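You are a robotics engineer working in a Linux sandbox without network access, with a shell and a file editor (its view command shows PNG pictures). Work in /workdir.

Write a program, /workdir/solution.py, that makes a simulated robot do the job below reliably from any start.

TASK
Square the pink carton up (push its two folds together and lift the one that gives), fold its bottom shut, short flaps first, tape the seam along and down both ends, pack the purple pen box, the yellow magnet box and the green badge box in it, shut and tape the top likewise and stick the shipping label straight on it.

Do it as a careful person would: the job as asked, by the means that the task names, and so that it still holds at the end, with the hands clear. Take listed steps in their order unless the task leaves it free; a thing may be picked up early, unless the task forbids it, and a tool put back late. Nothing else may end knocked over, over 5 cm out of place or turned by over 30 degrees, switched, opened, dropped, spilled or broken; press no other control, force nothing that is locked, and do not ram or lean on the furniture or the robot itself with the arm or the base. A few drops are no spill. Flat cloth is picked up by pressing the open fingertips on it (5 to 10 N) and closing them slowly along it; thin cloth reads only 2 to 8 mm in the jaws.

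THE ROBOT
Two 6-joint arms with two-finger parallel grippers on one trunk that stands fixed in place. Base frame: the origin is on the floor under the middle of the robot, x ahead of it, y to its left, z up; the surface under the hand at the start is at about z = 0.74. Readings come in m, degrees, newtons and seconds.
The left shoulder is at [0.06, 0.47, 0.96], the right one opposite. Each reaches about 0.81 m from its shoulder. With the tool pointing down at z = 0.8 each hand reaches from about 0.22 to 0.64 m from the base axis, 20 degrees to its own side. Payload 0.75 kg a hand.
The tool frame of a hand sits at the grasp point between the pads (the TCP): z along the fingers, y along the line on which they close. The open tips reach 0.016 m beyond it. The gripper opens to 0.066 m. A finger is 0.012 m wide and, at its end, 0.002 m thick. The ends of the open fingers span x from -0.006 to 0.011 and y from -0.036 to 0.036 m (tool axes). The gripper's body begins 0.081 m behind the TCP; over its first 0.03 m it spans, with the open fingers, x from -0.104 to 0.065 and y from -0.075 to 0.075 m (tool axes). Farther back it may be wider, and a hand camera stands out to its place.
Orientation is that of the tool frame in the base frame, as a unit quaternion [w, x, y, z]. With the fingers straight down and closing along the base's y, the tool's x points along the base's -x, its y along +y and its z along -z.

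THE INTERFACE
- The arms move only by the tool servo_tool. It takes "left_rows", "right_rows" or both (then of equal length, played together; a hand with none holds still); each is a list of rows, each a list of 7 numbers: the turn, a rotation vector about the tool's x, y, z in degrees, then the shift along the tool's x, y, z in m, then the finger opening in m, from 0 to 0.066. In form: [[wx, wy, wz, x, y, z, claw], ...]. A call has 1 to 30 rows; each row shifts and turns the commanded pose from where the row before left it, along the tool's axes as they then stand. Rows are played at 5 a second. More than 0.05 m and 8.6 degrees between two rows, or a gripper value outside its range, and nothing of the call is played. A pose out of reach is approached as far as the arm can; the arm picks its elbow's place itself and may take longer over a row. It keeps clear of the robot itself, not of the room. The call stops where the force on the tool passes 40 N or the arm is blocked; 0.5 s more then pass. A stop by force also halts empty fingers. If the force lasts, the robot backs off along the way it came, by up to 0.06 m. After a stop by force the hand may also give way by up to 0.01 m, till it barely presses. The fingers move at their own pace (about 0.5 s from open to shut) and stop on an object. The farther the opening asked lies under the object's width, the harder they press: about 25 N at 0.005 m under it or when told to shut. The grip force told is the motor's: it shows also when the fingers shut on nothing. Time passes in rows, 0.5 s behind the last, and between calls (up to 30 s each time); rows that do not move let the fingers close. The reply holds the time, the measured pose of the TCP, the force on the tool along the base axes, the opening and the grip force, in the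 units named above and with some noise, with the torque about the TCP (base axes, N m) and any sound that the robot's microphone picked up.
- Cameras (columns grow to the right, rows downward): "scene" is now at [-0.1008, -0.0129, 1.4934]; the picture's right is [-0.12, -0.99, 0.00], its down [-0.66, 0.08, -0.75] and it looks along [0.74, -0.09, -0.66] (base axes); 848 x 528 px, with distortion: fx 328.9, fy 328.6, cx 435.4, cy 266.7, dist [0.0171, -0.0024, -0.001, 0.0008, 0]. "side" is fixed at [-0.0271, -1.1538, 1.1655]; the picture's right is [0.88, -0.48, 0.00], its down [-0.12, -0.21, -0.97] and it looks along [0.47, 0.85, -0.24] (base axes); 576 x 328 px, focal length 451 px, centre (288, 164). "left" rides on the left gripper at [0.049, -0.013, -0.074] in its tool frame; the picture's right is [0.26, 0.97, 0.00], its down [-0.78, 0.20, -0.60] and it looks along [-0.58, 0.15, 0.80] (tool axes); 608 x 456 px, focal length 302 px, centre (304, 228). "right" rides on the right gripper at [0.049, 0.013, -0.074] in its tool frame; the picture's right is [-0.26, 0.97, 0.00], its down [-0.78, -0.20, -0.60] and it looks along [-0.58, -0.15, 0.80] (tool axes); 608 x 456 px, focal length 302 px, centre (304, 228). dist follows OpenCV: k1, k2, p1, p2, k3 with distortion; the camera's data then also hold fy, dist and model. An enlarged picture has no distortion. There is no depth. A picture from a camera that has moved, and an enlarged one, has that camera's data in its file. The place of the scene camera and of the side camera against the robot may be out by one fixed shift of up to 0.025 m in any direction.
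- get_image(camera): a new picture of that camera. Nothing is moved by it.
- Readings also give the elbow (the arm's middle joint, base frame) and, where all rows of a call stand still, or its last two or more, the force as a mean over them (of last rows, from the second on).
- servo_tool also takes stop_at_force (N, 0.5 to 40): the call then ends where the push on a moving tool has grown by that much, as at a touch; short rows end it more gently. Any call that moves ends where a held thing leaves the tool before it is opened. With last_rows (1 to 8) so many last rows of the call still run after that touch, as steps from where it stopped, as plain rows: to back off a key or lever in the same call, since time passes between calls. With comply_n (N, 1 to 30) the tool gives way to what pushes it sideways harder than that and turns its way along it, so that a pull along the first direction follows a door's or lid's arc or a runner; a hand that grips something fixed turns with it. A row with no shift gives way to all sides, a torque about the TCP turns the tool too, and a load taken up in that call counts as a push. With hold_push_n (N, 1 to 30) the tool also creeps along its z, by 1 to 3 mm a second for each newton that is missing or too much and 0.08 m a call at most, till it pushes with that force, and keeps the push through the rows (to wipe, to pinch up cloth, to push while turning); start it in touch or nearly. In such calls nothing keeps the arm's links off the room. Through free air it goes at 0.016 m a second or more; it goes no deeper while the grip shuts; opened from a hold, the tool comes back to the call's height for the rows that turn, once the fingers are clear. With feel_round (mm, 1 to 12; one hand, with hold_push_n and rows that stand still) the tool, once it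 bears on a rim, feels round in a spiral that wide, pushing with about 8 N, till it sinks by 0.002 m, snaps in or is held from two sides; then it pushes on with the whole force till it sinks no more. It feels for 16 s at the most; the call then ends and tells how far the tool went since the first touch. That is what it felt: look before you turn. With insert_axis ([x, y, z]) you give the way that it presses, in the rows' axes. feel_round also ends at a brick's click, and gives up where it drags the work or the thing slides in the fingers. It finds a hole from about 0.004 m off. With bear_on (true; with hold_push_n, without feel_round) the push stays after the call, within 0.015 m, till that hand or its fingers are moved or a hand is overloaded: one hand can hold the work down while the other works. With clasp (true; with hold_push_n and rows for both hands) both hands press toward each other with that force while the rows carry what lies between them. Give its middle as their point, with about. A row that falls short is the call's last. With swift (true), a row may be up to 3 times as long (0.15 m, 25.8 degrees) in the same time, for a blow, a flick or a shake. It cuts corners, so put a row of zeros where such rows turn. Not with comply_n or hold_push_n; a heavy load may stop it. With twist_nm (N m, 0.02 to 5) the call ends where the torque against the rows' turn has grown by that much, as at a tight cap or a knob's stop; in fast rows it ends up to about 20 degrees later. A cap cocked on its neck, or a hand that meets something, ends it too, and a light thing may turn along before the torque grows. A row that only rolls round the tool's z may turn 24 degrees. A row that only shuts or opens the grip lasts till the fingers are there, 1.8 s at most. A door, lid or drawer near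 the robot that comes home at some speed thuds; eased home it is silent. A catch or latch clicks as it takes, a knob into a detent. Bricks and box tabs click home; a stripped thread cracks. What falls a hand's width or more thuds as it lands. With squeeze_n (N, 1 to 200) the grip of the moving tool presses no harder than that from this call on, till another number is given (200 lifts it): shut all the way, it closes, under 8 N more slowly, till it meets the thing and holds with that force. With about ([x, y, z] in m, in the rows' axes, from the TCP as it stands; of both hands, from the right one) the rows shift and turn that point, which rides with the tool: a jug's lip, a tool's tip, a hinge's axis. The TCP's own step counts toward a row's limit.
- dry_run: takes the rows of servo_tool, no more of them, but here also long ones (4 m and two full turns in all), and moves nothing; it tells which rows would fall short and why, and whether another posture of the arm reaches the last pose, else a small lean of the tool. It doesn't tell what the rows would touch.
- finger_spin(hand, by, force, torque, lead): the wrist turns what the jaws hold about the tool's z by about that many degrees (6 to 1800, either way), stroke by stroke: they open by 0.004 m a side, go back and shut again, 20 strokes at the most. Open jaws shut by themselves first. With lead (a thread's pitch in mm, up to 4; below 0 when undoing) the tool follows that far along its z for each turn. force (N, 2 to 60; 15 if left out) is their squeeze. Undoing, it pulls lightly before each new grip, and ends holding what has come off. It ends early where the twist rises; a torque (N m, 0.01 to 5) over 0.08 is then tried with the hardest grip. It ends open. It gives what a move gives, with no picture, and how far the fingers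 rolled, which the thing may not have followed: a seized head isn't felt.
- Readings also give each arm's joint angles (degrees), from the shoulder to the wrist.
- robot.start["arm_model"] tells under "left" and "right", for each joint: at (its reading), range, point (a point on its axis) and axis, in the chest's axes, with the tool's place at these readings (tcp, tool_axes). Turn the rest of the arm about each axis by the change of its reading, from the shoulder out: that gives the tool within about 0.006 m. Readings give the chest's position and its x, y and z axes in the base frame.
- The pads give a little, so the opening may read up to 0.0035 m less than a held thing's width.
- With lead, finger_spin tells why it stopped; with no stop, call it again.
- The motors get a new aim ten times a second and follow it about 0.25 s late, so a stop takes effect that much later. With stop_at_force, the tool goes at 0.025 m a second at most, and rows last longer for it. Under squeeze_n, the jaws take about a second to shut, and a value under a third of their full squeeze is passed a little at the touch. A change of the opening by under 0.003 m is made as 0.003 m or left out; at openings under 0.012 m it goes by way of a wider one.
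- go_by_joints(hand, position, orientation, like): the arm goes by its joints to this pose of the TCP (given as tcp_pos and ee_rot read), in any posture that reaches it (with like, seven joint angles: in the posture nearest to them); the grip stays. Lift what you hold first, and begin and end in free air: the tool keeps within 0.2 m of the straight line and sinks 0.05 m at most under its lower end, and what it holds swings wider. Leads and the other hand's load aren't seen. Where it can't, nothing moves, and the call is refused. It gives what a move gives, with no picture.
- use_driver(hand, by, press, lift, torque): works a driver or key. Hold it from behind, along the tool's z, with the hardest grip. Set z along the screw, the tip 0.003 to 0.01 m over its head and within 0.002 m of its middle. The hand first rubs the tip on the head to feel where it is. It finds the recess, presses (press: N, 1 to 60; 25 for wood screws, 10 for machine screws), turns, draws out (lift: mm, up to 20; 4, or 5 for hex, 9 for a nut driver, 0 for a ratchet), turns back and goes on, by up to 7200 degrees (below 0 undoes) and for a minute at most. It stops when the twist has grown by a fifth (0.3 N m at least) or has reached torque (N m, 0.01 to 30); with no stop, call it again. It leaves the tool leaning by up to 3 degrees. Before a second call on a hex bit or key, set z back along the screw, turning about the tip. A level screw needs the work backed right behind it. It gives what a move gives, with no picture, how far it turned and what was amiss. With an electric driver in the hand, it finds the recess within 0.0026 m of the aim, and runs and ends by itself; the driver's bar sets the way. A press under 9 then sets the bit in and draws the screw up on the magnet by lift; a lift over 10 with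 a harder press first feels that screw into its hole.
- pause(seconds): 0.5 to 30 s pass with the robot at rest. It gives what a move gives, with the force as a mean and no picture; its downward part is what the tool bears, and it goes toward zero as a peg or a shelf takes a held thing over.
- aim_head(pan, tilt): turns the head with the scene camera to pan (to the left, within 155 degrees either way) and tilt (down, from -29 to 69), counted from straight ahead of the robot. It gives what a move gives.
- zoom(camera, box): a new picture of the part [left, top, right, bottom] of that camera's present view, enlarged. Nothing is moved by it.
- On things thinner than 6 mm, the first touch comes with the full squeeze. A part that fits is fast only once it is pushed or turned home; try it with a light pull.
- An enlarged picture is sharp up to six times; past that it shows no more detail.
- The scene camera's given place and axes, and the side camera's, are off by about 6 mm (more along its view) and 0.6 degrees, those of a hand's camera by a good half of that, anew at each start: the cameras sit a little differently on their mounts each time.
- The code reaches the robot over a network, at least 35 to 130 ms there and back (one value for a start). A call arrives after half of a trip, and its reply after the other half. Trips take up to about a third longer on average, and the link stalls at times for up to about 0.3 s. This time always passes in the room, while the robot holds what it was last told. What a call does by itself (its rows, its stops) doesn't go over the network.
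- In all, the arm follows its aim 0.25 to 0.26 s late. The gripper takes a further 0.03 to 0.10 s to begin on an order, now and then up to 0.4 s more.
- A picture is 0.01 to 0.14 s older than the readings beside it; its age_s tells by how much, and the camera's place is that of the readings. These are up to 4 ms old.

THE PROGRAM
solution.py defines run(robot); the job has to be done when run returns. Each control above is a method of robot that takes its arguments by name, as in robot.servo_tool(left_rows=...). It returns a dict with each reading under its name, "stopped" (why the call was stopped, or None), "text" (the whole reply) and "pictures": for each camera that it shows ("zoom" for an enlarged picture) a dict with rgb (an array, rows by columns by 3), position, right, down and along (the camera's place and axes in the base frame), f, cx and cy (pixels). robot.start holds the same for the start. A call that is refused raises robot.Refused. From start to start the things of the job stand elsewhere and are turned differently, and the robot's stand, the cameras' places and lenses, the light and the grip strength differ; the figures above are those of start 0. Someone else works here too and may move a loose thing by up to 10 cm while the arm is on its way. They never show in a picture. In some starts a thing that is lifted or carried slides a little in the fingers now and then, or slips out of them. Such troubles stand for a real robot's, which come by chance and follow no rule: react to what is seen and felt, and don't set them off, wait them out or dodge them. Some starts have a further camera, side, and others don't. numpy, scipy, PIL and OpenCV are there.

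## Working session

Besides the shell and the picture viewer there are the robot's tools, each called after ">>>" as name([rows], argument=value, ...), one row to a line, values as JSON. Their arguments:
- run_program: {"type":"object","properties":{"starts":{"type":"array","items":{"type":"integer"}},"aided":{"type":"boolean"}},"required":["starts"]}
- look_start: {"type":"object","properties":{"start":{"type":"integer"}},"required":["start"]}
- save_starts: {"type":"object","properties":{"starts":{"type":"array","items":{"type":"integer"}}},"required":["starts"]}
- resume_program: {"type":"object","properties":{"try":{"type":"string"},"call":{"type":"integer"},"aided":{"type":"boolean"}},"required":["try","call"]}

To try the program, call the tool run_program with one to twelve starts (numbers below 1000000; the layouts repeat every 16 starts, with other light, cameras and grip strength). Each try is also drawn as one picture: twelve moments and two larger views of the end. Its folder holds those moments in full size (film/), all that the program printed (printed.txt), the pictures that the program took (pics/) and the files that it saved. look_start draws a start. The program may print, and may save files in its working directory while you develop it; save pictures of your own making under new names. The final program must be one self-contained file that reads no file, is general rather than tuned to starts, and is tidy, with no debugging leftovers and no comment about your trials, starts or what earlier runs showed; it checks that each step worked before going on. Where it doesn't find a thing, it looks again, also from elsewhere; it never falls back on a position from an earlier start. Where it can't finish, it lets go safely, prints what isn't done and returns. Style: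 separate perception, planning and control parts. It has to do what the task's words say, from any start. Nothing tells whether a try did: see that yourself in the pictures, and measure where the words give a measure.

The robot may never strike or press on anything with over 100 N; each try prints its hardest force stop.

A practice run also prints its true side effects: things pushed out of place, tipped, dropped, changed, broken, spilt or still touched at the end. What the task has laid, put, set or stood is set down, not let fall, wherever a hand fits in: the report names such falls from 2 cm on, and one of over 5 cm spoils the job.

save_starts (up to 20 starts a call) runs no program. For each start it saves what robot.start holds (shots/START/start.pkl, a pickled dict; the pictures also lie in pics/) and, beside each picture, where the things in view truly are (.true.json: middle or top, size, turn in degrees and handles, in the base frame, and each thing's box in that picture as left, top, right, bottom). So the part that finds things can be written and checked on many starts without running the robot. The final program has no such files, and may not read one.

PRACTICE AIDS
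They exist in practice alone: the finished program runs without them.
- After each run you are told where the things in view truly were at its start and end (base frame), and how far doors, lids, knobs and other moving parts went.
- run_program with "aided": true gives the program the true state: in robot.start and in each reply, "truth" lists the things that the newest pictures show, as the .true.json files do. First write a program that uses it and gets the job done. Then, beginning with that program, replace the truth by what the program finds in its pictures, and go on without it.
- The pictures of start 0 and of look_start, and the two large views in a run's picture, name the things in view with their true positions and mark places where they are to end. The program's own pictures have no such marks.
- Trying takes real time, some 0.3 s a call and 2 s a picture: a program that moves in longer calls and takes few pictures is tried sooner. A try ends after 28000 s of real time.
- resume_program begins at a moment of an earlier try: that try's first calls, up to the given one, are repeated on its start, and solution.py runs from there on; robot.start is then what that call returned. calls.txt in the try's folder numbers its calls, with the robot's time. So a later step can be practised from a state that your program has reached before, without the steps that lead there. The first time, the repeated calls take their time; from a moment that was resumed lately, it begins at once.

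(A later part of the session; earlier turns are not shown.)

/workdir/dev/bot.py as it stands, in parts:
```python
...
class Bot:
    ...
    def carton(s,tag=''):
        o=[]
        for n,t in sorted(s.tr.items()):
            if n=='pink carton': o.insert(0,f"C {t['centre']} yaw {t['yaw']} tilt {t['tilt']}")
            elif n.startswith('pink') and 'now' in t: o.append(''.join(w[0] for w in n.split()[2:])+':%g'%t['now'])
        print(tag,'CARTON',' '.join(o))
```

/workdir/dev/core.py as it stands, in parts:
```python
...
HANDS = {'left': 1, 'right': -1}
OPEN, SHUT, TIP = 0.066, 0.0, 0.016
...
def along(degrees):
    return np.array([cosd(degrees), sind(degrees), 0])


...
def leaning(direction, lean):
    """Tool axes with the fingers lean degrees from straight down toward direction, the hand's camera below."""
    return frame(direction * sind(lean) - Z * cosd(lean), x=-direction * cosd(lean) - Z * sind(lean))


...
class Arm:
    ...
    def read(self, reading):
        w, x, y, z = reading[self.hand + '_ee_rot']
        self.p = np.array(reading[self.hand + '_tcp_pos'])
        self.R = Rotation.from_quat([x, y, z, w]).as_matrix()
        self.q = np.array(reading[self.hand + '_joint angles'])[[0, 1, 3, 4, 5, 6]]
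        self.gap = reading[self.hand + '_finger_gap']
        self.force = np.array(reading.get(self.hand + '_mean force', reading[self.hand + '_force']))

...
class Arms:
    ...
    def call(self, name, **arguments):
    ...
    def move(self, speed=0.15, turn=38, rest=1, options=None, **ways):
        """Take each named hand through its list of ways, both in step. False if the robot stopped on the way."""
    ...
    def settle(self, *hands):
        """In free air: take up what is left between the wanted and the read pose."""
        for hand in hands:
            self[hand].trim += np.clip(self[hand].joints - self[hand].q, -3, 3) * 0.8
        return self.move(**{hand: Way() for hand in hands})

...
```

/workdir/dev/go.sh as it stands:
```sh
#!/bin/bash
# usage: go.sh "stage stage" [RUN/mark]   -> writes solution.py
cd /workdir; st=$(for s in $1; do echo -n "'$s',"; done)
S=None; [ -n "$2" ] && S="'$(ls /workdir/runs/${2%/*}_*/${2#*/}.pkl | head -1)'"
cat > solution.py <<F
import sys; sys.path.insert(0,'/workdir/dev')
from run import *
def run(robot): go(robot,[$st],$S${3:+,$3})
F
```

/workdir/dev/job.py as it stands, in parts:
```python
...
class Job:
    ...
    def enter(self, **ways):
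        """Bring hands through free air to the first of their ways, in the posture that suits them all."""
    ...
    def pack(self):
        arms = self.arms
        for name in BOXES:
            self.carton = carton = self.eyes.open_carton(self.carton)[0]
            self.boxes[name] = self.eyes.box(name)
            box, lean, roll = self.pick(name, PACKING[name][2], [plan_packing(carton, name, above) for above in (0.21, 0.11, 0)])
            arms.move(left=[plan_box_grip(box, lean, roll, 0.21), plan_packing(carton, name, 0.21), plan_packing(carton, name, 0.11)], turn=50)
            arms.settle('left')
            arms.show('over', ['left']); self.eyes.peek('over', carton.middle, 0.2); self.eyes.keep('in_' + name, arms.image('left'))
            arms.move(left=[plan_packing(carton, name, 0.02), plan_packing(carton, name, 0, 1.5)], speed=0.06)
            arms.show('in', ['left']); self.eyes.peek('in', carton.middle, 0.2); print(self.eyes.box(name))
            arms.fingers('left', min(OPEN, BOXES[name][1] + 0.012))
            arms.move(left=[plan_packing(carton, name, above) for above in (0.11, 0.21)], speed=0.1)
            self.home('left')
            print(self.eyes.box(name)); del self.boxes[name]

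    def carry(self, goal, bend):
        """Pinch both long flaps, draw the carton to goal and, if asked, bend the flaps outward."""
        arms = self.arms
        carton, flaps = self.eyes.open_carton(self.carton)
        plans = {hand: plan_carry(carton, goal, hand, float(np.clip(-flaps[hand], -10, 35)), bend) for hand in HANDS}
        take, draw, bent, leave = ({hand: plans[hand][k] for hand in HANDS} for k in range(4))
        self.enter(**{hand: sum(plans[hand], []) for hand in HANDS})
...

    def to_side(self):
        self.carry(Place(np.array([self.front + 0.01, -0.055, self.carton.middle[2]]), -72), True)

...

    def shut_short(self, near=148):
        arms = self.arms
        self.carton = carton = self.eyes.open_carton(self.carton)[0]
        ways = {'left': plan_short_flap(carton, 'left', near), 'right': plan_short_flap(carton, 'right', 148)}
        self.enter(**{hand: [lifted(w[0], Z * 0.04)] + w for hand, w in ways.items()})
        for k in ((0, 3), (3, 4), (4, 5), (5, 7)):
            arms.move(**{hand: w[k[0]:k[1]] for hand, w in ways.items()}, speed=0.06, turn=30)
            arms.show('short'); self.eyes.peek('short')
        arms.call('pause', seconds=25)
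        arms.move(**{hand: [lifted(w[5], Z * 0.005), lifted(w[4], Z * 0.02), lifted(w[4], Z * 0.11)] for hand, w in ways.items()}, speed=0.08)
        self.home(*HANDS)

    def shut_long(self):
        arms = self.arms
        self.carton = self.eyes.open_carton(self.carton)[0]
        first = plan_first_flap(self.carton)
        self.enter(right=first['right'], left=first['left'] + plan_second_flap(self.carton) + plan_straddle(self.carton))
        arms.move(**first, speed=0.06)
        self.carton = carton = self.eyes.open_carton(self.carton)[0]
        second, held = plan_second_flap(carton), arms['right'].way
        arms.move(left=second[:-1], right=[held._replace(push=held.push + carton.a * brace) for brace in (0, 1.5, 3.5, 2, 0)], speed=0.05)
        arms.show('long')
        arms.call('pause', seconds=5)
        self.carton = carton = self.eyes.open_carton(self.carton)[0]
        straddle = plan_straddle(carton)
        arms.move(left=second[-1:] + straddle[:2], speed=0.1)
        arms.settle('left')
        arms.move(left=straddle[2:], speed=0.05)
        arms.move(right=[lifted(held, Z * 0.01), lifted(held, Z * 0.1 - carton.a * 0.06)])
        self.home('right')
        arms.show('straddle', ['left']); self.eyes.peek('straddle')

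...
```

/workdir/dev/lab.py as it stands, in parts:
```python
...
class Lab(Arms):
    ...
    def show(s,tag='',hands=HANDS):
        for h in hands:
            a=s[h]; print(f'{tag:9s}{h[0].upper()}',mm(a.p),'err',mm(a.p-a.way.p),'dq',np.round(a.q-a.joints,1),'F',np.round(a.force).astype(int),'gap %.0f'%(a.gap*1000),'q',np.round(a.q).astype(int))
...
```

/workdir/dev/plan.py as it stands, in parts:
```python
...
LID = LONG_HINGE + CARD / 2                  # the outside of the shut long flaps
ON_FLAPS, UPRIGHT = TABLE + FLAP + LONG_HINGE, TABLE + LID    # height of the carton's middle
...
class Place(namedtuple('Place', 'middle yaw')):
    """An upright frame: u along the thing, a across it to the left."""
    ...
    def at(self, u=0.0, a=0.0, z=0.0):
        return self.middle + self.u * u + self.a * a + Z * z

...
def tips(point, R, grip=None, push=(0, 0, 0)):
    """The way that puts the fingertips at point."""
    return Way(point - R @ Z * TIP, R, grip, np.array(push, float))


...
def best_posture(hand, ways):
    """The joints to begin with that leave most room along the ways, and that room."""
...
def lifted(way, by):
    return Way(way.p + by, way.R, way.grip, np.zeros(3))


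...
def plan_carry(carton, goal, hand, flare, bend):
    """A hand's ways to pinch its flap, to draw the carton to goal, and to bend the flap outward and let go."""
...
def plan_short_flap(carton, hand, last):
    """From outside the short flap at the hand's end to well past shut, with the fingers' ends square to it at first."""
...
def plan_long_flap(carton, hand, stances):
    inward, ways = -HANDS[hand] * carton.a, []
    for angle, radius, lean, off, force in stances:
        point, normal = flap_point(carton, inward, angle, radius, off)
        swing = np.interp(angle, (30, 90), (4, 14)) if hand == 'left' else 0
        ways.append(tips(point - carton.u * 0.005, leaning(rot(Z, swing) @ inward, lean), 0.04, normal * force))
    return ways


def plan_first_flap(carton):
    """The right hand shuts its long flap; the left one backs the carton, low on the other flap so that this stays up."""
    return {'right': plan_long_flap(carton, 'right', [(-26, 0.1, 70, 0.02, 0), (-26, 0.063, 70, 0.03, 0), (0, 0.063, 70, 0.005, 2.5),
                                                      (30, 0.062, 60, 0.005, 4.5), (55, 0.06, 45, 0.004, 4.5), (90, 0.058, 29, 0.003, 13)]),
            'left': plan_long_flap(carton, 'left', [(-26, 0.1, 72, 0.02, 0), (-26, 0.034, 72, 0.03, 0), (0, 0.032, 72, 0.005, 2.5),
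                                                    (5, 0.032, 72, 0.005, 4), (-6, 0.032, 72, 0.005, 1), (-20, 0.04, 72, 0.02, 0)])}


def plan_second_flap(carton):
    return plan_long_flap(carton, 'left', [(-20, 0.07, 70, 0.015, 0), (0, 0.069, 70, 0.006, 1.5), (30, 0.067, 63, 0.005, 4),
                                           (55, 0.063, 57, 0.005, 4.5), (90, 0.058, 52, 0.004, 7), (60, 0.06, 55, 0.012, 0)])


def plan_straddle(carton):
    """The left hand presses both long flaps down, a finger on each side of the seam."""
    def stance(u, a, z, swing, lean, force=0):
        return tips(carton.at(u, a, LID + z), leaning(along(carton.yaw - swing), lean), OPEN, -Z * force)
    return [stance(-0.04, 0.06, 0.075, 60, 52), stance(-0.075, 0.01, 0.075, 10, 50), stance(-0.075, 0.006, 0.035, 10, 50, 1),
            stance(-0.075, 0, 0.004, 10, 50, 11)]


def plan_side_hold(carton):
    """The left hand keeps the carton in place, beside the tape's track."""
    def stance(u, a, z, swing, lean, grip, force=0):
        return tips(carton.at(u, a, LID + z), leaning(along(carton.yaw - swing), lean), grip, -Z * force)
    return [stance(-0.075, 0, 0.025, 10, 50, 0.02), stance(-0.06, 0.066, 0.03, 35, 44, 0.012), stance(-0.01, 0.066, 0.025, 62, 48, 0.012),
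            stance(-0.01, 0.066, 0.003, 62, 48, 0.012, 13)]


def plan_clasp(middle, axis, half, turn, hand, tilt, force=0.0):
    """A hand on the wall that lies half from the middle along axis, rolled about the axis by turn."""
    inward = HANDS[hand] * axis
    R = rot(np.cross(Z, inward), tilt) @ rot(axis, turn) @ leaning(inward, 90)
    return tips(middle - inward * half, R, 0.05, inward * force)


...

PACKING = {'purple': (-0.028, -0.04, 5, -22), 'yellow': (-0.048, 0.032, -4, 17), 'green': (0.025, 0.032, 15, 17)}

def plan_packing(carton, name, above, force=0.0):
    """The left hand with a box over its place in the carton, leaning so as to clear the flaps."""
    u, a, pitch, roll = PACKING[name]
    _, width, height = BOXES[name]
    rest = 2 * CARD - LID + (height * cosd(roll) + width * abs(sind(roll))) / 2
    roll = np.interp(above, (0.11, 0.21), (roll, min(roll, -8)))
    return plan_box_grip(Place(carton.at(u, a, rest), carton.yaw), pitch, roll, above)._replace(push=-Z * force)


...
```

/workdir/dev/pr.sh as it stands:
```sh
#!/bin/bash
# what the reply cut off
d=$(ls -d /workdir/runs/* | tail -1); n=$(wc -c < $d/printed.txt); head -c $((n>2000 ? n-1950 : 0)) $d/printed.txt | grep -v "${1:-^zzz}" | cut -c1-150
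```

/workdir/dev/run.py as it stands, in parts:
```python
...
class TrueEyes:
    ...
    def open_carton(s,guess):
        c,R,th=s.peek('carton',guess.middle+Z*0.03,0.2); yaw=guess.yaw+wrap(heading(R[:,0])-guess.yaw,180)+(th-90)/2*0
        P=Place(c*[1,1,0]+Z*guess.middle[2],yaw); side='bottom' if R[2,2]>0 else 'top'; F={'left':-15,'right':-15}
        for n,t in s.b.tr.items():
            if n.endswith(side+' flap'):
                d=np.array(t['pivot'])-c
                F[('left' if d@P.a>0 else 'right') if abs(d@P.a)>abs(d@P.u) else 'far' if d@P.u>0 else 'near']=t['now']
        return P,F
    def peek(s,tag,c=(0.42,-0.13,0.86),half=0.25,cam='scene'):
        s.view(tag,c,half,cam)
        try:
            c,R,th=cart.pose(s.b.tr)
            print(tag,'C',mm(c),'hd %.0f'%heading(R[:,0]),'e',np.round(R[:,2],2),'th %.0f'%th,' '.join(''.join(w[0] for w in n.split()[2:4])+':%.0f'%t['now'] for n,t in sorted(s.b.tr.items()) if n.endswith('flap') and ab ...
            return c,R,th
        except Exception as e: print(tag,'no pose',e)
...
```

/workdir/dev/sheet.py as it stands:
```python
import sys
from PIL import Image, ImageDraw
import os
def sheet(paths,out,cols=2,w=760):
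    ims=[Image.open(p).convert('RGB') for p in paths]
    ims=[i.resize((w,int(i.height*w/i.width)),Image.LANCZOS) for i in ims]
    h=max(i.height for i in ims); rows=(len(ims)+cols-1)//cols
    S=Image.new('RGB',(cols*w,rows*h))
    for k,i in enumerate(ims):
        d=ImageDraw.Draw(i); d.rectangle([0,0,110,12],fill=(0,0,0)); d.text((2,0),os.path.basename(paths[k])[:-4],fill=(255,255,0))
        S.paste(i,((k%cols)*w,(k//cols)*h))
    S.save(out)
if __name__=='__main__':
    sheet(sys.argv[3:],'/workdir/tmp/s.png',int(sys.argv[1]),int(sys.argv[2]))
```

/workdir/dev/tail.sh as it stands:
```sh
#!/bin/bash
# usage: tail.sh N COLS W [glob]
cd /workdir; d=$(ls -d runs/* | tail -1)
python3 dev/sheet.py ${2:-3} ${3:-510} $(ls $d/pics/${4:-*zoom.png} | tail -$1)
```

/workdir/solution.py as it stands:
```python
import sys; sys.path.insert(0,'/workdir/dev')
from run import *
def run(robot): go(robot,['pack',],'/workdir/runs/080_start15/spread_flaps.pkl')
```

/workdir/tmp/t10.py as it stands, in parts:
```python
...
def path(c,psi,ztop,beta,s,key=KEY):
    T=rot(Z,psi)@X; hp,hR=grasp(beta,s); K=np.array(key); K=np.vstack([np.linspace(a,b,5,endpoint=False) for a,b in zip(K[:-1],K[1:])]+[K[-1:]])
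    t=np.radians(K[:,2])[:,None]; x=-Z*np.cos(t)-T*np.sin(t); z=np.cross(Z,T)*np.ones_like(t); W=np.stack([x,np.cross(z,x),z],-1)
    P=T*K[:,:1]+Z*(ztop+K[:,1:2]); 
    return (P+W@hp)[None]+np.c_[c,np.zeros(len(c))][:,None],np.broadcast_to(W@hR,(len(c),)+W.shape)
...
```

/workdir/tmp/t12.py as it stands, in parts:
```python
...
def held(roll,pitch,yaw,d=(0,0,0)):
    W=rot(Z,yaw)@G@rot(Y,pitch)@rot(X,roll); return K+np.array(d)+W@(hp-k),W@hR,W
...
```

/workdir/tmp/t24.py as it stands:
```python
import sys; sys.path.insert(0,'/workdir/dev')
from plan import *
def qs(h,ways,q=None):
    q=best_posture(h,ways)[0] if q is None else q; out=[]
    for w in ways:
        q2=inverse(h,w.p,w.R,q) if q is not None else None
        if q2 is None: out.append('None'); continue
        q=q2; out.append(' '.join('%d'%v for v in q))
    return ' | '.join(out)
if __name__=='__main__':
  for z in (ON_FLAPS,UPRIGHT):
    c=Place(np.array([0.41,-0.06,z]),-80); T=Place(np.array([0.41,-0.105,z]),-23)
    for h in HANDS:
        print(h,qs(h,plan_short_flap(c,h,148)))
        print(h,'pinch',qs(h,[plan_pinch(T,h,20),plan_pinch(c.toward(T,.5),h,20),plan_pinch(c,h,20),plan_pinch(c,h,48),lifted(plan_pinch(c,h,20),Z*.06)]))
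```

>>> resume_program(try="080_start15", call=248, aided=true)

```text
start 15: the program ran to its end; ended at 535 s after 54 calls; force stops 0; side effects: none; picture: runs/081_start15/film.png
truly, at the start (base frame, m): pink carton middle [0.47, -0.105, 0.742], turned -90.0 degrees; purple pen box middle [0.453, 0.189, 0.755], turned 16.0 degrees; pink carton inside top [0.425, -0.105, 0.828], turned -90.0 degrees; yellow magnet box middle [0.379, 0.06, 0.756], turned 91.0 degrees; green badge box middle [0.477, 0.059, 0.758], turned 7.0 degrees; shipping label middle [0.6, 0.12, 0.815], turned -90.0 degrees; pink carton back bottom flap middle [0.376, -0.275, 0.752], turned to 0.0 degrees (shut 90.0, open 0.0); pink carton front bottom flap middle [0.376, -0.105, 0.742], turned to 0.0 degrees (shut 90.0, open 0.0); pink carton left bottom flap middle [0.38, -0.07, 0.749], turned to 0.0 degrees (shut 90.0, open 0.0); pink carton back wall middle [0.47, -0.275, 0.752], turned to 178.0 degrees (shut 90.0, open 0.0); pink carton right bottom flap middle [0.38, -0.31, 0.745], turned to -0.0 degrees (shut 90.0, open 0.0); pink carton left wall middle [0.47, -0.07, 0.749], turned to 2.0 degrees (shut 90.0, open 0.0); pink carton right wall middle [0.47, -0.31, 0.745], turned to 2.0 degrees (shut 90.0, open 0.0); pink carton back top flap middle [0.564, -0.275, 0.752], turned to 0.0 degrees (shut 90.0, open 0.0); pink carton front top flap middle [0.564, -0.105, 0.742], turned to 0.0 degrees (shut 90.0, open 0.0); pink carton left top flap middle [0.56, -0.07, 0.749], turned to 0.0 degrees (shut 90.0, open 0.0)
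truly, at the end (base frame, m): pink carton middle [0.349, -0.076, 0.792], turned 161.0 degrees; purple pen box middle [0.339, -0.026, 0.762], turned -16.0 degrees; pink carton inside top [0.377, 0.006, 0.748], turned 161.0 degrees; yellow magnet box middle [0.34, 0.051, 0.763], turned 160.0 degrees; green badge box middle [0.409, 0.028, 0.764], turned -18.0 degrees; shipping label middle [0.6, 0.12, 0.815], turned -90.0 degrees; teal tape gun middle [0.502, -0.509, 0.769], turned 10.0 degrees; pink carton back top flap middle [0.411, 0.101, 0.884], turned to -18.2 degrees (shut 90.0, open 0.0); pink carton front top flap middle [0.344, -0.089, 0.884], turned to -18.6 degrees (shut 90.0, open 0.0)
truly, parts that move: pink carton back bottom flap turns from 90 (shut) to 0 (open) degrees: 0 at the start, 0 to 90.3 on the way, 90.2 at the end; pink carton front bottom flap turns from 90 (shut) to 0 (open) degrees: 0 at the start, 0 to 90.2 on the way, 90.2 at the end; pink carton left bottom flap turns from 90 (shut) to 0 (open) degrees: 0 at the start, 0 to 90 on the way, 89.9 at the end; pink carton back wall turns from 90 (shut) to 0 (open) degrees: 178 at the start, 89.3 to 178 on the way, 89.4 at the end; pink carton right bottom flap turns from 90 (shut) to 0 (open) degrees: -0 at the start, -0 to 90 on the way, 89.9 at the end; pink carton left wall turns from 90 (shut) to 0 (open) degrees: 2 at the start, 2 to 90.7 on the way, 90.6 at the end; pink carton right wall turns from 90 (shut) to 0 (open) degrees: 2 at the start, 2 to 90.6 on the way, 90.6 at the end; pink carton back top flap turns from 90 (shut) to 0 (open) degrees: 0 at the start, -18.2 to 0 on the way, -18.2 at the end
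carton C [378   6 792] hd 161 e [-0. -0. -1.] th 90 bt:-18 ft:-19
   room left 26
   gap 0.036
over     L [338 -17 890] err [-1  0 -3] dq [ 0.1  0.3  0.1  0.  -0.3 -0.1] F [0 1 1] gap 36 q [55 34 75 18 55 28]
over C [378   6 792] hd 161 e [ 0.  0. -1.] th 91 bb:90 bt:-18 fb:90 ft:-19 lb:90 rb:90
in       L [337 -15 780] err [-2  1 -3] dq [ 0.1  0.3 -0.   0.   0.3  0.1] F [0 1 0] gap 36 q [55 44 80 23 42 22]
in C [378   6 792] hd 161 e [-0.  0. -1.] th 91 bb:90 bt:-18 fb:90 ft:-19 lb:90 rb:90
Place(middle=array([ 0.34 , -0.023,  0.773]), yaw=-18.0)
Place(middle=array([ 0.339, -0.026,  0.762]), yaw=-16.0)
carton C [378   6 792] hd 161 e [-0. -0. -1.] th 90 bt:-18 ft:-19
   room left 16
   gap 0.0499
over     L [344  48 896] err [1 0 0] dq [ 0.   0.3 -0.5 -0.3  0.3  0. ] F [-2  4 -2] gap 50 q [ 60  47  50 -10  97  41]
over C [378   6 792] hd 161 e [ 0. -0. -1.] th 91 bb:90 bt:-18 fb:90 ft:-19 lb:90 rb:90
in       L [343  48 783] err [ 0  0 -2] dq [ 0.1  0.2  0.3 -0.3 -0.5  0.4] F [1 0 2] gap 50 q [ 60  54  58 -10  82  44]
in C [378   6 792] hd 161 e [ 0.  0. -1.] th 91 bb:90 bt:-18 fb:90 ft:-19 lb:90 rb:90
Place(middle=array([0.34 , 0.048, 0.77 ]), yaw=161.0)
Place(middle=array([0.34 , 0.051, 0.763]), yaw=160.0)
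carton C [378   6 792] hd 161 e [-0. -0. -1.] th 90 bt:-18 ft:-19
   room left 16
   gap 0.0499
over     L [409  26 898] err [2 1 1] dq [-0.2  0.1 -0.4 -0.4  0.4  0.3] F [-2  4  0] gap 50 q [ 60  47  51 -23  82  42]
over C [378   6 792] hd 161 e [-0. -0. -1.] th 91 bb:90 bt:-18 fb:90 ft:-19 lb:90
in       L [406  23 787] err [-1 -2  0] dq [ 0.2  0.5 -0.9 -0.1  0.6  0.1] F [1 0 3] gap 49 q [ 60  55  57 -24  69  47]
in C [378   6 792] hd 161 e [ 0.  0. -1.] th 91 bb:90 bt:-18 fb:90 ft:-19 lb:90 rb:90
Place(middle=array([0.407, 0.025, 0.77 ]), yaw=-19.0)
Place(middle=array([0.409, 0.028, 0.764]), yaw=-18.0)
MARK pack call 302 t 535.4
```

```bash
cd /workdir; dev/pr.sh; python3 dev/sheet.py 3 520 $(ls runs/081*/pics/*zoom.png | tail -9)
```

```text
(no output)
```

View /workdir/tmp/s.png

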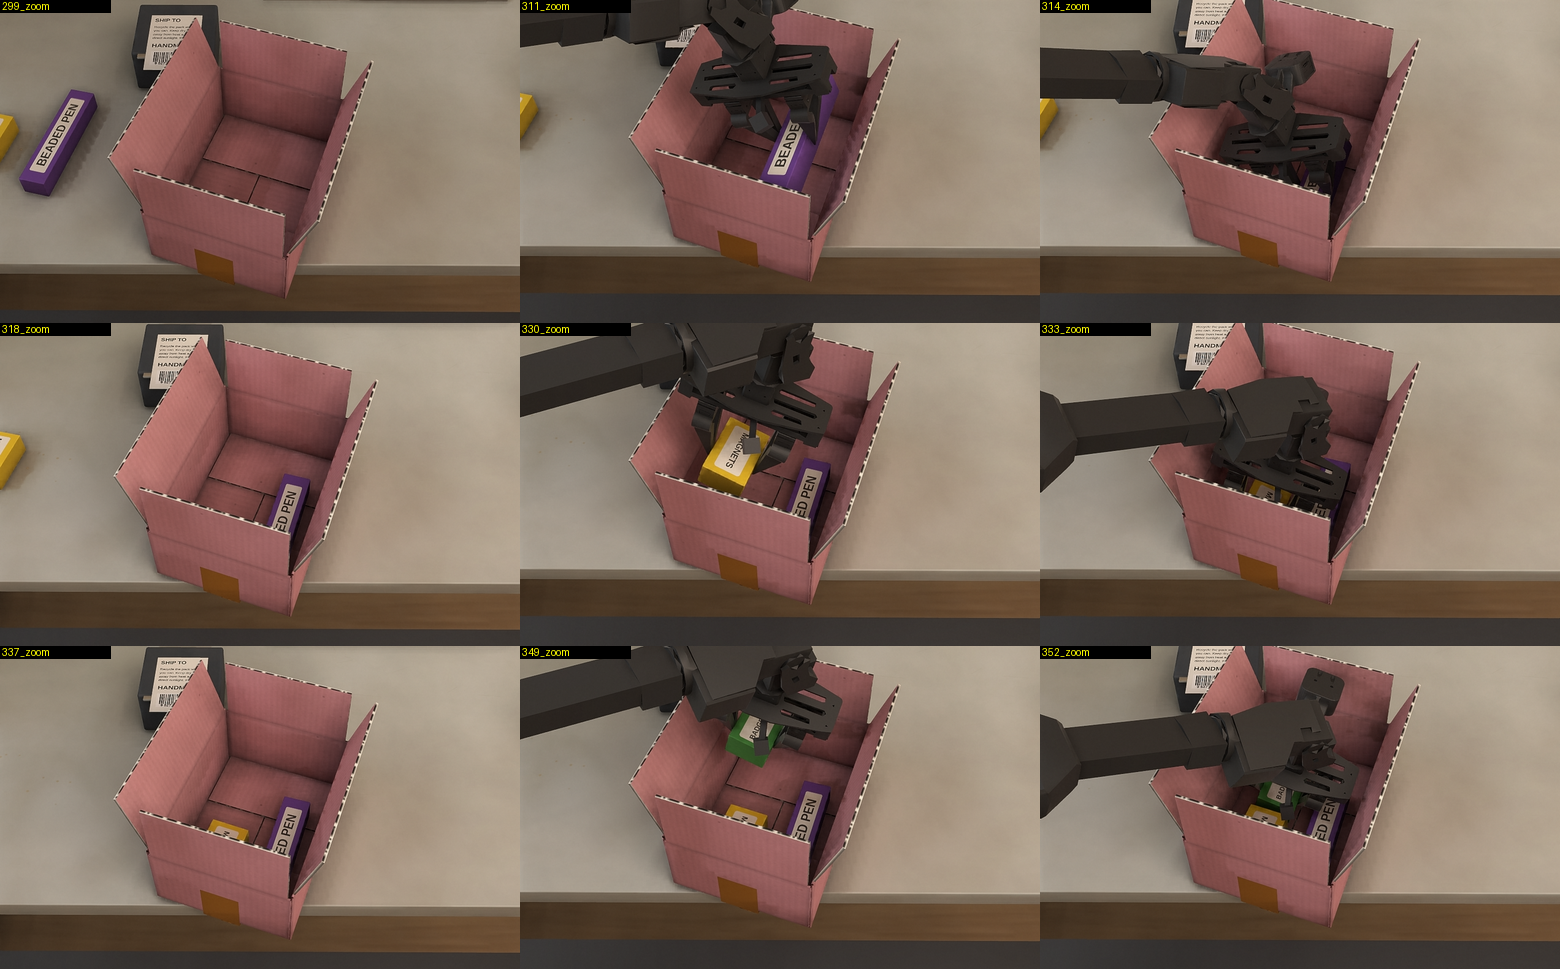

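```bash
cd /workdir; python3 - <<'F'
s=open('/workdir/dev/plan.py').read()
s=s.replace('''    roll = np.interp(above, (0.11, 0.21), (roll, min(roll, -8)))
''','''    u, roll = np.interp(above, (0.02, 0.07), (u, u / 3)), np.interp(above, (0.11, 0.21), (roll, min(roll, -8)))
''')
open('/workdir/dev/plan.py','w').write(s)
s=open('/workdir/dev/job.py').read()
s=s.replace("arms.move(left=[plan_packing(carton, name, 0.02), plan_packing(carton, name, 0, 1.5)], speed=0.06)","arms.move(left=[plan_packing(carton, name, *step) for step in ((0.07,), (0.02,), (-0.002, 1.5))], speed=0.06)")
s=s.replace("for above in (0.11, 0.21)]","for above in (0.02, 0.07, 0.11, 0.21)]")
open('/workdir/dev/job.py','w').write(s)
F
cat > tmp/t30.py <<'F'
import sys; sys.path.insert(0,'/workdir/dev'); sys.path.insert(0,'/workdir/tmp')
from plan import *
from t24 import qs
for x in (.40,.425):
 for z in (ON_FLAPS,UPRIGHT):
  c=Place(np.array([x,-.105,z]),-23)
  w=plan_first_flap(c)['left']+plan_second_flap(c)+plan_straddle(c)+plan_side_hold(c)
  print(x,z,round(best_posture('left',w)[1]),round(best_posture('right',plan_first_flap(c)['right'])[1]), qs('left',w).split('|')[10:])
  S=Place(np.array([x+.01,-.055,z]),-72)
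  print('  short',[round(best_posture(h,plan_short_flap(S,h,148))[1]) for h in HANDS],'carry',[round(best_posture(h,sum(plan_carry(S,c,h,18,False),[]))[1]) for h in HANDS])
F
python3 tmp/t30.py
```

```text
0.4 0.8765 12 23 [' 45 41 64 53 51 -79 ', ' 42 40 59 55 60 -82 ', ' 47 21 84 47 38 -63 ', ' 73 23 79 135 -44 -116 ', ' 73 26 82 129 -40 -109 ', ' 73 29 84 125 -38 -103 ', ' 73 27 82 128 -39 -107 ', ' 57 18 93 0 24 0 ', ' 45 30 76 45 41 -65 ', ' 45 31 78 48 39 -69']
  short [15, 34] carry [28, 36]
0.4 0.7935 -19 17 [' 45 48 68 61 46 -92 ', ' 42 46 65 62 54 -93 ', ' 47 27 91 63 30 -83 ', ' 73 29 87 122 -35 -100 ', ' 73 33 88 115 -33 -91 ', ' 73 37 87 110 -32 -85 ', ' 73 35 87 114 -33 -90 ', ' 57 25 98 1 11 -1 ', ' 45 37 82 57 34 -81 ', ' 45 39 82 61 32 -85']
  short [9, 31] carry [29, 35]
0.425 0.8765 13 25 [' 43 45 56 51 55 -77 ', ' 40 45 50 54 64 -79 ', ' 45 24 78 46 41 -63 ', ' 70 25 76 -42 42 59 ', ' 70 27 80 -47 38 67 ', ' 70 30 81 -52 36 72 ', ' 70 29 79 -49 38 68 ', ' 54 20 89 5 25 -6 ', ' 43 34 70 44 44 -64 ', ' 43 35 72 46 42 -68']
  short [18, 34] carry [26, 36]
0.425 0.7935 -10 16 [' 43 51 60 58 49 -88 ', ' 40 50 57 59 57 -90 ', ' 45 30 86 60 33 -81 ', ' 70 30 84 124 -34 -104 ', ' 70 34 86 117 -31 -95 ', ' 70 38 85 112 -30 -89 ', ' 70 36 84 116 -31 -93 ', ' 54 28 95 9 12 -11 ', ' 43 40 76 54 37 -78 ', ' 43 42 76 57 35 -82']
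  short [12, 27] carry [25, 35]
```

```bash
cd /workdir; python3 - <<'F'
s=open('/workdir/dev/plan.py').read()
s=s.replace('''    return [stance(-0.04, 0.06, 0.075, 60, 52), stance(-0.075, 0.01, 0.075, 10, 50), stance(-0.075, 0.006, 0.035, 10, 50, 1),
            stance(-0.075, 0, 0.004, 10, 50, 11)]''','''    return [stance(-0.04, 0.06, 0.075, 60, 46), stance(-0.06, 0.035, 0.08, 35, 34), stance(-0.075, 0.01, 0.075, 10, 46),
            stance(-0.075, 0.006, 0.035, 10, 48, 1), stance(-0.075, 0, 0.004, 10, 48, 11)]''')
s=s.replace("stance(-0.075, 0, 0.025, 10, 50, 0.02), stance(-0.06, 0.066, 0.03, 35, 44, 0.012)","stance(-0.075, 0, 0.025, 10, 48, 0.02), stance(-0.06, 0.066, 0.03, 35, 36, 0.012)")
open('/workdir/dev/plan.py','w').write(s)
s=open('/workdir/dev/job.py').read()
s=s.replace("straddle[:2]","straddle[:3]").replace("straddle[2:]","straddle[3:]")
s=s.replace('''    def to_side(self):
        self.carry(Place(np.array([self.front + 0.01, -0.055, self.carton.middle[2]]), -72), True)''','''    def to_side(self):
        self.carry(Place(np.array([self.front + 0.01, -0.055, self.carton.middle[2]]), -72), self.carton.middle[2] > UPRIGHT)''')
s=s.replace('''    def shut_short(self, near=148):
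        arms = self.arms
''','''    def shut_short(self):
        arms, near = self.arms, 148 if self.carton.middle[2] > UPRIGHT else 138
''')
s=s.replace('''        for k in ((0, 3), (3, 4), (4, 5), (5, 7)):
            arms.move(**{hand: w[k[0]:k[1]] for hand, w in ways.items()}, speed=0.06, turn=30)
            arms.show('short'); self.eyes.peek('short')
''','''        arms.move(**ways, speed=0.06, turn=30)
        arms.show('short'); self.eyes.peek('short')
''')
open('/workdir/dev/job.py','w').write(s)
F
python3 tmp/t30.py | cut -c1-40; dev/go.sh "to_side shut_short to_work shut_long" 081/pack
```

```text
0.4 0.8765 20 23 [' 45 41 64 53 51 -79 '
  short [15, 34] carry [28, 36]
0.4 0.7935 11 17 [' 45 48 68 61 46 -92 '
  short [9, 31] carry [29, 35]
0.425 0.8765 20 25 [' 43 45 56 51 55 -77
  short [18, 34] carry [26, 36]
0.425 0.7935 12 16 [' 43 51 60 58 49 -88
  short [12, 27] carry [25, 35]
```

>>> resume_program(try="081_start15", call=302, aided=true)

```text
start 15: the program ran to its end; ended at 666 s after 51 calls; force stops 0; side effects: order carton back top is still touched; picture: runs/082_start15/film.png
truly, at the start (base frame, m): pink carton middle [0.47, -0.105, 0.742], turned -90.0 degrees; purple pen box middle [0.453, 0.189, 0.755], turned 16.0 degrees; pink carton inside top [0.425, -0.105, 0.828], turned -90.0 degrees; yellow magnet box middle [0.379, 0.06, 0.756], turned 91.0 degrees; green badge box middle [0.477, 0.059, 0.758], turned 7.0 degrees; shipping label middle [0.6, 0.12, 0.815], turned -90.0 degrees; pink carton back bottom flap middle [0.376, -0.275, 0.752], turned to 0.0 degrees (shut 90.0, open 0.0); pink carton front bottom flap middle [0.376, -0.105, 0.742], turned to 0.0 degrees (shut 90.0, open 0.0);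 pink carton left bottom flap middle [0.38, -0.07, 0.749], turned to 0.0 degrees (shut 90.0, open 0.0); pink carton back wall middle [0.47, -0.275, 0.752], turned to 178.0 degrees (shut 90.0, open 0.0); pink carton right bottom flap middle [0.38, -0.31, 0.745], turned to -0.0 degrees (shut 90.0, open 0.0); pink carton left wall middle [0.47, -0.07, 0.749], turned to 2.0 degrees (shut 90.0, open 0.0); pink carton right wall middle [0.47, -0.31, 0.745], turned to 2.0 degrees (shut 90.0, open 0.0); pink carton back top flap middle [0.564, -0.275, 0.752], turned to 0.0 degrees (shut 90.0, open 0.0); pink carton front top flap middle [0.564, -0.105, 0.742], turned to 0.0 degrees (shut 90.0, open 0.0); pink carton left top flap middle [0.56, -0.07, 0.749], turned to 0.0 degrees (shut 90.0, open 0.0)
truly, at the end (base frame, m): pink carton middle [0.395, -0.142, 0.792], turned 156.0 degrees; purple pen box middle [0.391, -0.093, 0.762], turned -20.0 degrees; pink carton inside top [0.43, -0.063, 0.748], turned 156.0 degrees; yellow magnet box middle [0.398, -0.019, 0.763], turned 153.0 degrees; green badge box middle [0.385, 0.447, 0.758], turned -26.0 degrees; shipping label middle [0.6, 0.12, 0.815], turned -90.0 degrees; pink carton right top flap middle [0.36, -0.034, 0.839], turned to 90.7 degrees (shut 90.0, open 0.0); pink carton right wall middle [0.321, -0.015, 0.792], turned to 92.1 degrees (shut 90.0, open 0.0); pink carton back top flap middle [0.453, -0.026, 0.843], turned to 90.4 degrees (shut 90.0, open 0.0); pink carton right bottom flap middle [0.36, -0.034, 0.745], turned to 89.7 degrees (shut 90.0, open 0.0); pink carton front top flap middle [0.396, -0.141, 0.886], turned to 2.7 degrees (shut 90.0, open 0.0); pink carton back wall middle [0.471, 0.014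, 0.792], turned to 87.9 degrees (shut 90.0, open 0.0); pink carton left top flap middle [0.506, -0.094, 0.836], turned to 94.5 degrees (shut 90.0, open 0.0); pink carton left bottom flap middle [0.506, -0.094, 0.745], turned to 89.7 degrees (shut 90.0, open 0.0); pink carton left wall middle [0.544, -0.113, 0.792], turned to 92.1 degrees (shut 90.0, open 0.0); label feeder middle [0.626, 0.12, 0.777], turned -90.0 degrees
truly, parts that move: pink carton back bottom flap turns from 90 (shut) to 0 (open) degrees: 0 at the start, 0 to 90.2 on the way, 90 at the end; pink carton front bottom flap turns from 90 (shut) to 0 (open) degrees: 0 at the start, 0 to 90.2 on the way, 90 at the end; pink carton left bottom flap turns from 90 (shut) to 0 (open) degrees: 0 at the start, 0 to 89.9 on the way, 89.7 at the end; pink carton back wall turns from 90 (shut) to 0 (open) degrees: 178 at the start, 87.8 to 178 on the way, 87.9 at the end; pink carton right bottom flap turns from 90 (shut) to 0 (open) degrees: -0 at the start, -0 to 90 on the way, 89.7 at the end; pink carton left wall turns from 90 (shut) to 0 (open) degrees: 2 at the start, 2 to 92.1 on the way, 92.1 at the end; pink carton right wall turns from 90 (shut) to 0 (open) degrees: 2 at the start, 2 to 92.2 on the way, 92.1 at the end; pink carton back top flap turns from 90 (shut) to 0 (open) degrees: 0 at the start, -18.2 to 90.4 on the way, 90.4 at the end
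carton C [378   6 792] hd 161 e [-0. -0. -1.] th 90 bt:-18 ft:-19
   room left 22
   room right 36
pinch    L [340 134 916] err [-1 -1  0] dq [-0.  -0.1  0.2  0.5 -0.5 -0.8] F [0 0 1] gap 3 q [ 54   5 119 -18  26  51]
pinch    R [277 -78 915] err [-2 -3 -3] dq [ 0.1 -0.1  0.9 -0.  -0.4 -0.5] F [0 0 1] gap 3 q [53 18 96 20 62 62]
MARK to_side call 314 t 556.3
carton C [411 -56 792] hd 109 e [ 0. -0. -1.] th 91 ft:-14
   room left 6
   room right 29
short    L [389  26 833] err [5 3 5] dq [-0.4 -0.3 -0.4 -0.7  0.7  0.5] F [-1  0  3] gap 25 q [ 53  45  64   3  67 -38]
short    R [ 448 -145  824] err [ 7 -5  2] dq [-0.7 -0.2 -0.2 -0.7 -0.3 -0.4] F [-4  1  4] gap 25 q [ 39  37  81   4  58 -53]
short C [412 -56 792] hd 109 e [-0. -0. -1.] th 91 bb:90 bt:-16 fb:90 lb:90 lt:155 rb:90 rt:130
MARK shut_short call 325 t 602.0
carton C [411 -56 792] hd 109 e [ 0. -0. -1.] th 91 ft:-14 lt:95
   room left 30
   room right 36
pinch    L [481  54 914] err [-4  1 -4] dq [ 0.1 -0.   0.8  0.1  0.2 -0.7] F [-1  1  1] gap 3 q [ 37  38  66  28  58 -43]
pinch    R [291 -29 918] err [ 0  0 -1] dq [ 0.   0.1  0.1 -0.1 -0.1 -0.2] F [0 0 1] gap 4 q [ 60  21  91   7  52 126]
MARK to_work call 337 t 626.9
carton C [ 402 -101  792] hd 158 e [ 0.  0. -1.] th 90 ft:-14 lt:95
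   room right 17
   room left 19
carton C [426 -64 792] hd 157 e [ 0. -0. -1.] th 90 bb:90 bt:8 fb:90 ft:3 lb:90 lt:95 rb:90 rt:80
long     L [462  -9 874] err [27 14 15] dq [-2.5 -1.2 -0.7 -0.5 -0.6  0.9] F [ 8 -1 13] gap 39 q [ 38  45  71  62  49 -96]
long     R [ 378 -140  852] err [ -5  -7 -10] dq [-0.4  0.7  0.3 -0.9 -1.5  0.6] F [-5 -7 13] gap 41 q [  40   18  112 -152  -28  131]
carton C [433 -65 792] hd 156 e [-0.  0. -1.] th 92 bb:90 bt:76 fb:90 lt:94 rb:90 rt:88
straddle L [352 -28 865] err [-2  0  3] dq [ 0.2 -0.5  0.4 -1.3 -0.1  0.6] F [ 0  0 18] gap 66 q [ 68  32  96 -72  26  93]
straddle C [433 -64 792] hd 156 e [ 0. -0. -1.] th 92 bb:90 bt:90 fb:90 ft:3 lb:90 lt:94 rb:90 rt:91
MARK shut_long call 353 t 666.0
```

```bash
cd /workdir; dev/pr.sh; dev/tail.sh 8 4 400
```

```text
(no output)
```

View /workdir/tmp/s.png

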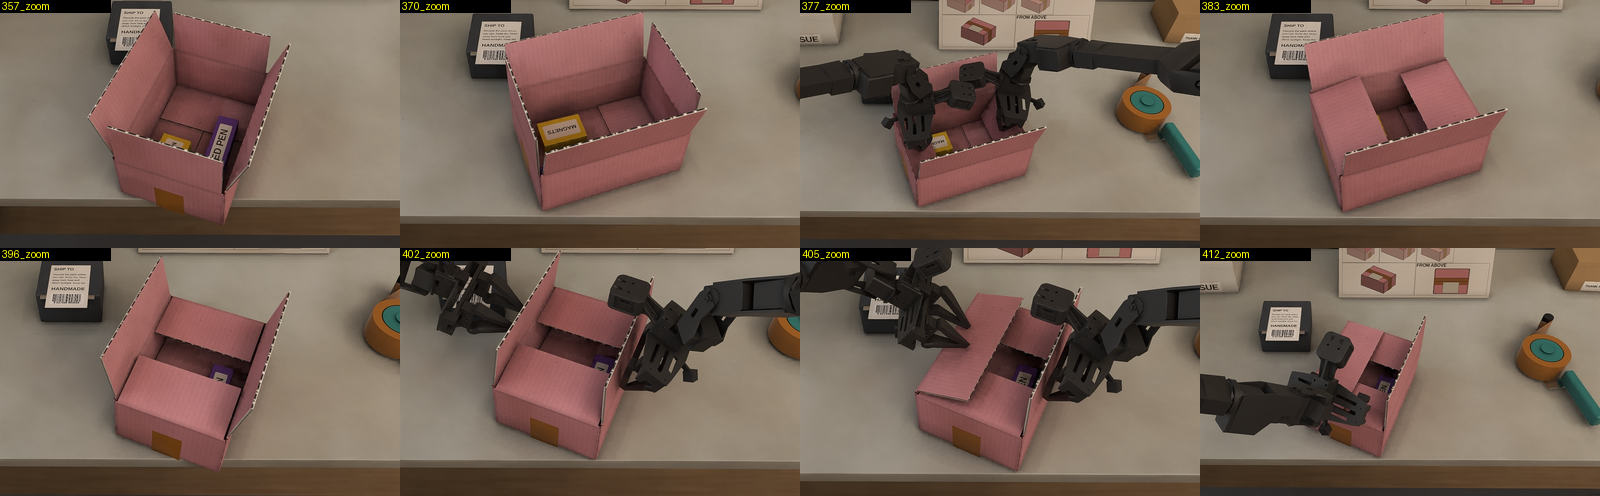

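```bash
cd /workdir
python3 - <<'F'
s=open('/workdir/dev/plan.py').read()
a=s.index("def plan_first_flap"); b=s.index("def plan_side_hold")
s=s[:a]+'''def plan_hold(carton, stances):
    """The left hand's fingertips over the carton's top, leaning in from its near end or, swung round, from its side."""
    return [tips(carton.at(u, a, LID + z), leaning(along(carton.yaw - swing), lean), grip, -Z * force)
            for u, a, z, swing, lean, grip, force in stances]


def plan_wedge(carton):
    """Close to its hinge the near short flap takes a firm push, which keeps it down and the carton in place."""
    return plan_hold(carton, [(-0.12, 0.028, 0.1, 8, 44, 0.014, 0), (-0.108, 0.028, 0.025, 8, 44, 0.014, 0),
                              (-0.108, 0.028, -0.008, 8, 44, 0.014, 12)])


def plan_first_flap(carton):
    return plan_long_flap(carton, 'right', [(-26, 0.1, 70, 0.02, 0), (-26, 0.066, 70, 0.03, 0), (0, 0.066, 70, 0.005, 2.5),
                                            (30, 0.064, 60, 0.005, 4.5), (55, 0.06, 45, 0.004, 4.5), (90, 0.058, 29, 0.003, 13)])


def plan_second_flap(carton):
    """From the wedge over the left long flap, and in against it till it is shut."""
    over = plan_hold(carton, [(-0.125, 0.03, 0.04, 8, 44, 0.014, 0), (-0.11, 0.06, 0.115, 35, 34, 0.04, 0), (-0.03, 0.15, 0.115, 75, 55, 0.04, 0)])
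    return over, plan_long_flap(carton, 'left', [(-24, 0.07, 70, 0.025, 0), (0, 0.069, 70, 0.006, 1.5), (30, 0.067, 63, 0.005, 4),
                                                 (55, 0.063, 57, 0.005, 4.5), (90, 0.058, 52, 0.004, 7)])


def plan_straddle(carton):
    """The left hand presses both long flaps down, a finger on each side of the seam."""
    return plan_long_flap(carton, 'left', [(60, 0.06, 55, 0.012, 0)]) + plan_hold(carton, [
        (-0.04, 0.06, 0.075, 60, 46, OPEN, 0), (-0.06, 0.035, 0.08, 35, 34, OPEN, 0), (-0.075, 0.01, 0.075, 10, 46, OPEN, 0),
        (-0.075, 0.006, 0.035, 10, 48, OPEN, 1), (-0.075, 0, 0.004, 10, 48, OPEN, 11)])


'''+s[b:]
a=s.index("    def stance(u, a, z, swing, lean, grip, force=0):"); b=s.index("def plan_clasp")
s=s[:a]+'''    return plan_hold(carton, [(-0.075, 0, 0.025, 10, 48, 0.02, 0), (-0.06, 0.066, 0.03, 35, 36, 0.012, 0),
                              (-0.01, 0.066, 0.025, 62, 48, 0.012, 0), (-0.01, 0.066, 0.003, 62, 48, 0.012, 13)])


'''+s[b:]
s=s.replace("PACKING = {'purple': (-0.028, -0.04, 5, -22), 'yellow': (-0.048, 0.032, -4, 17), 'green': (0.025, 0.032, 15, 17)}","PACKING = {'purple': (-0.033, -0.04, 5, -22), 'yellow': (-0.056, 0.032, -7, 17), 'green': (0.018, 0.032, 12, 17)}")
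s=s.replace("return tips(point - carton.u * 0.005","XX").replace("ways.append(tips(point - carton.u * 0.005, leaning","ways.append(tips(point - carton.u * (0.005 if hand == 'left' else 0.02), leaning")
open('/workdir/dev/plan.py','w').write(s)
s=open('/workdir/dev/job.py').read()
a=s.index("        self.carton = self.eyes.open_carton(self.carton)[0]\n        first = plan_first_flap"); b=s.index("        arms.move(right=[lifted(held, Z * 0.01)")
s=s[:a]+'''        self.carton = carton = self.eyes.open_carton(self.carton)[0]
        wedge, first = plan_wedge(carton), plan_first_flap(carton)
        self.enter(right=first, left=wedge + sum(plan_second_flap(carton), []) + plan_straddle(carton))
        arms.move(left=wedge, speed=0.06)
        arms.show('wedge'); self.eyes.peek('wedge')
        arms.move(right=first, speed=0.06)
        arms.show('first')
        self.carton = carton = self.eyes.open_carton(self.carton)[0]
        (over, second), held = plan_second_flap(carton), arms['right'].way
        arms.move(left=over)
        arms.move(left=second, right=[held._replace(push=held.push + carton.a * brace) for brace in (0, 1.5, 3.5, 2, 0)], speed=0.05)
        arms.show('long')
        arms.call('pause', seconds=5)
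        self.carton = carton = self.eyes.open_carton(self.carton)[0]
        straddle = plan_straddle(carton)
        arms.move(left=straddle[:-2], speed=0.1)
        arms.settle('left')
        arms.move(left=straddle[-2:], speed=0.05)
'''+s[b:]
open('/workdir/dev/job.py','w').write(s)
F
sed -i "s/w=plan_first_flap(c)\['left'\]+plan_second_flap(c)/w=plan_wedge(c)+sum(plan_second_flap(c),[])/; s/plan_first_flap(c)\['right'\]/plan_first_flap(c)/" tmp/t30.py; python3 tmp/t30.py | cut -c1-30; python3 tmp/t29.py | cut -c1-20; dev/go.sh "shut_long" 082/to_work
```

```text
0.4 0.8765 20 22 [' 45 41 64 5
  short [15, 34] carry [28, 36
0.4 0.7935 11 15 [' 45 48 68 6
  short [9, 31] carry [29, 35]
0.425 0.8765 20 24 [' 43 45 56
  short [18, 34] carry [26, 36
0.425 0.7935 12 14 [' 43 51 60
  short [12, 27] carry [25, 35
purple 25 53 35 52 1
yellow -90 49 43 35 
green 13 52 30 58 0 
left 16 22
right 34 36
purple 19 51 40 43 1
yellow -90 None | No
green 9 50 35 51 0 7
left 17 19
right 34 36
```

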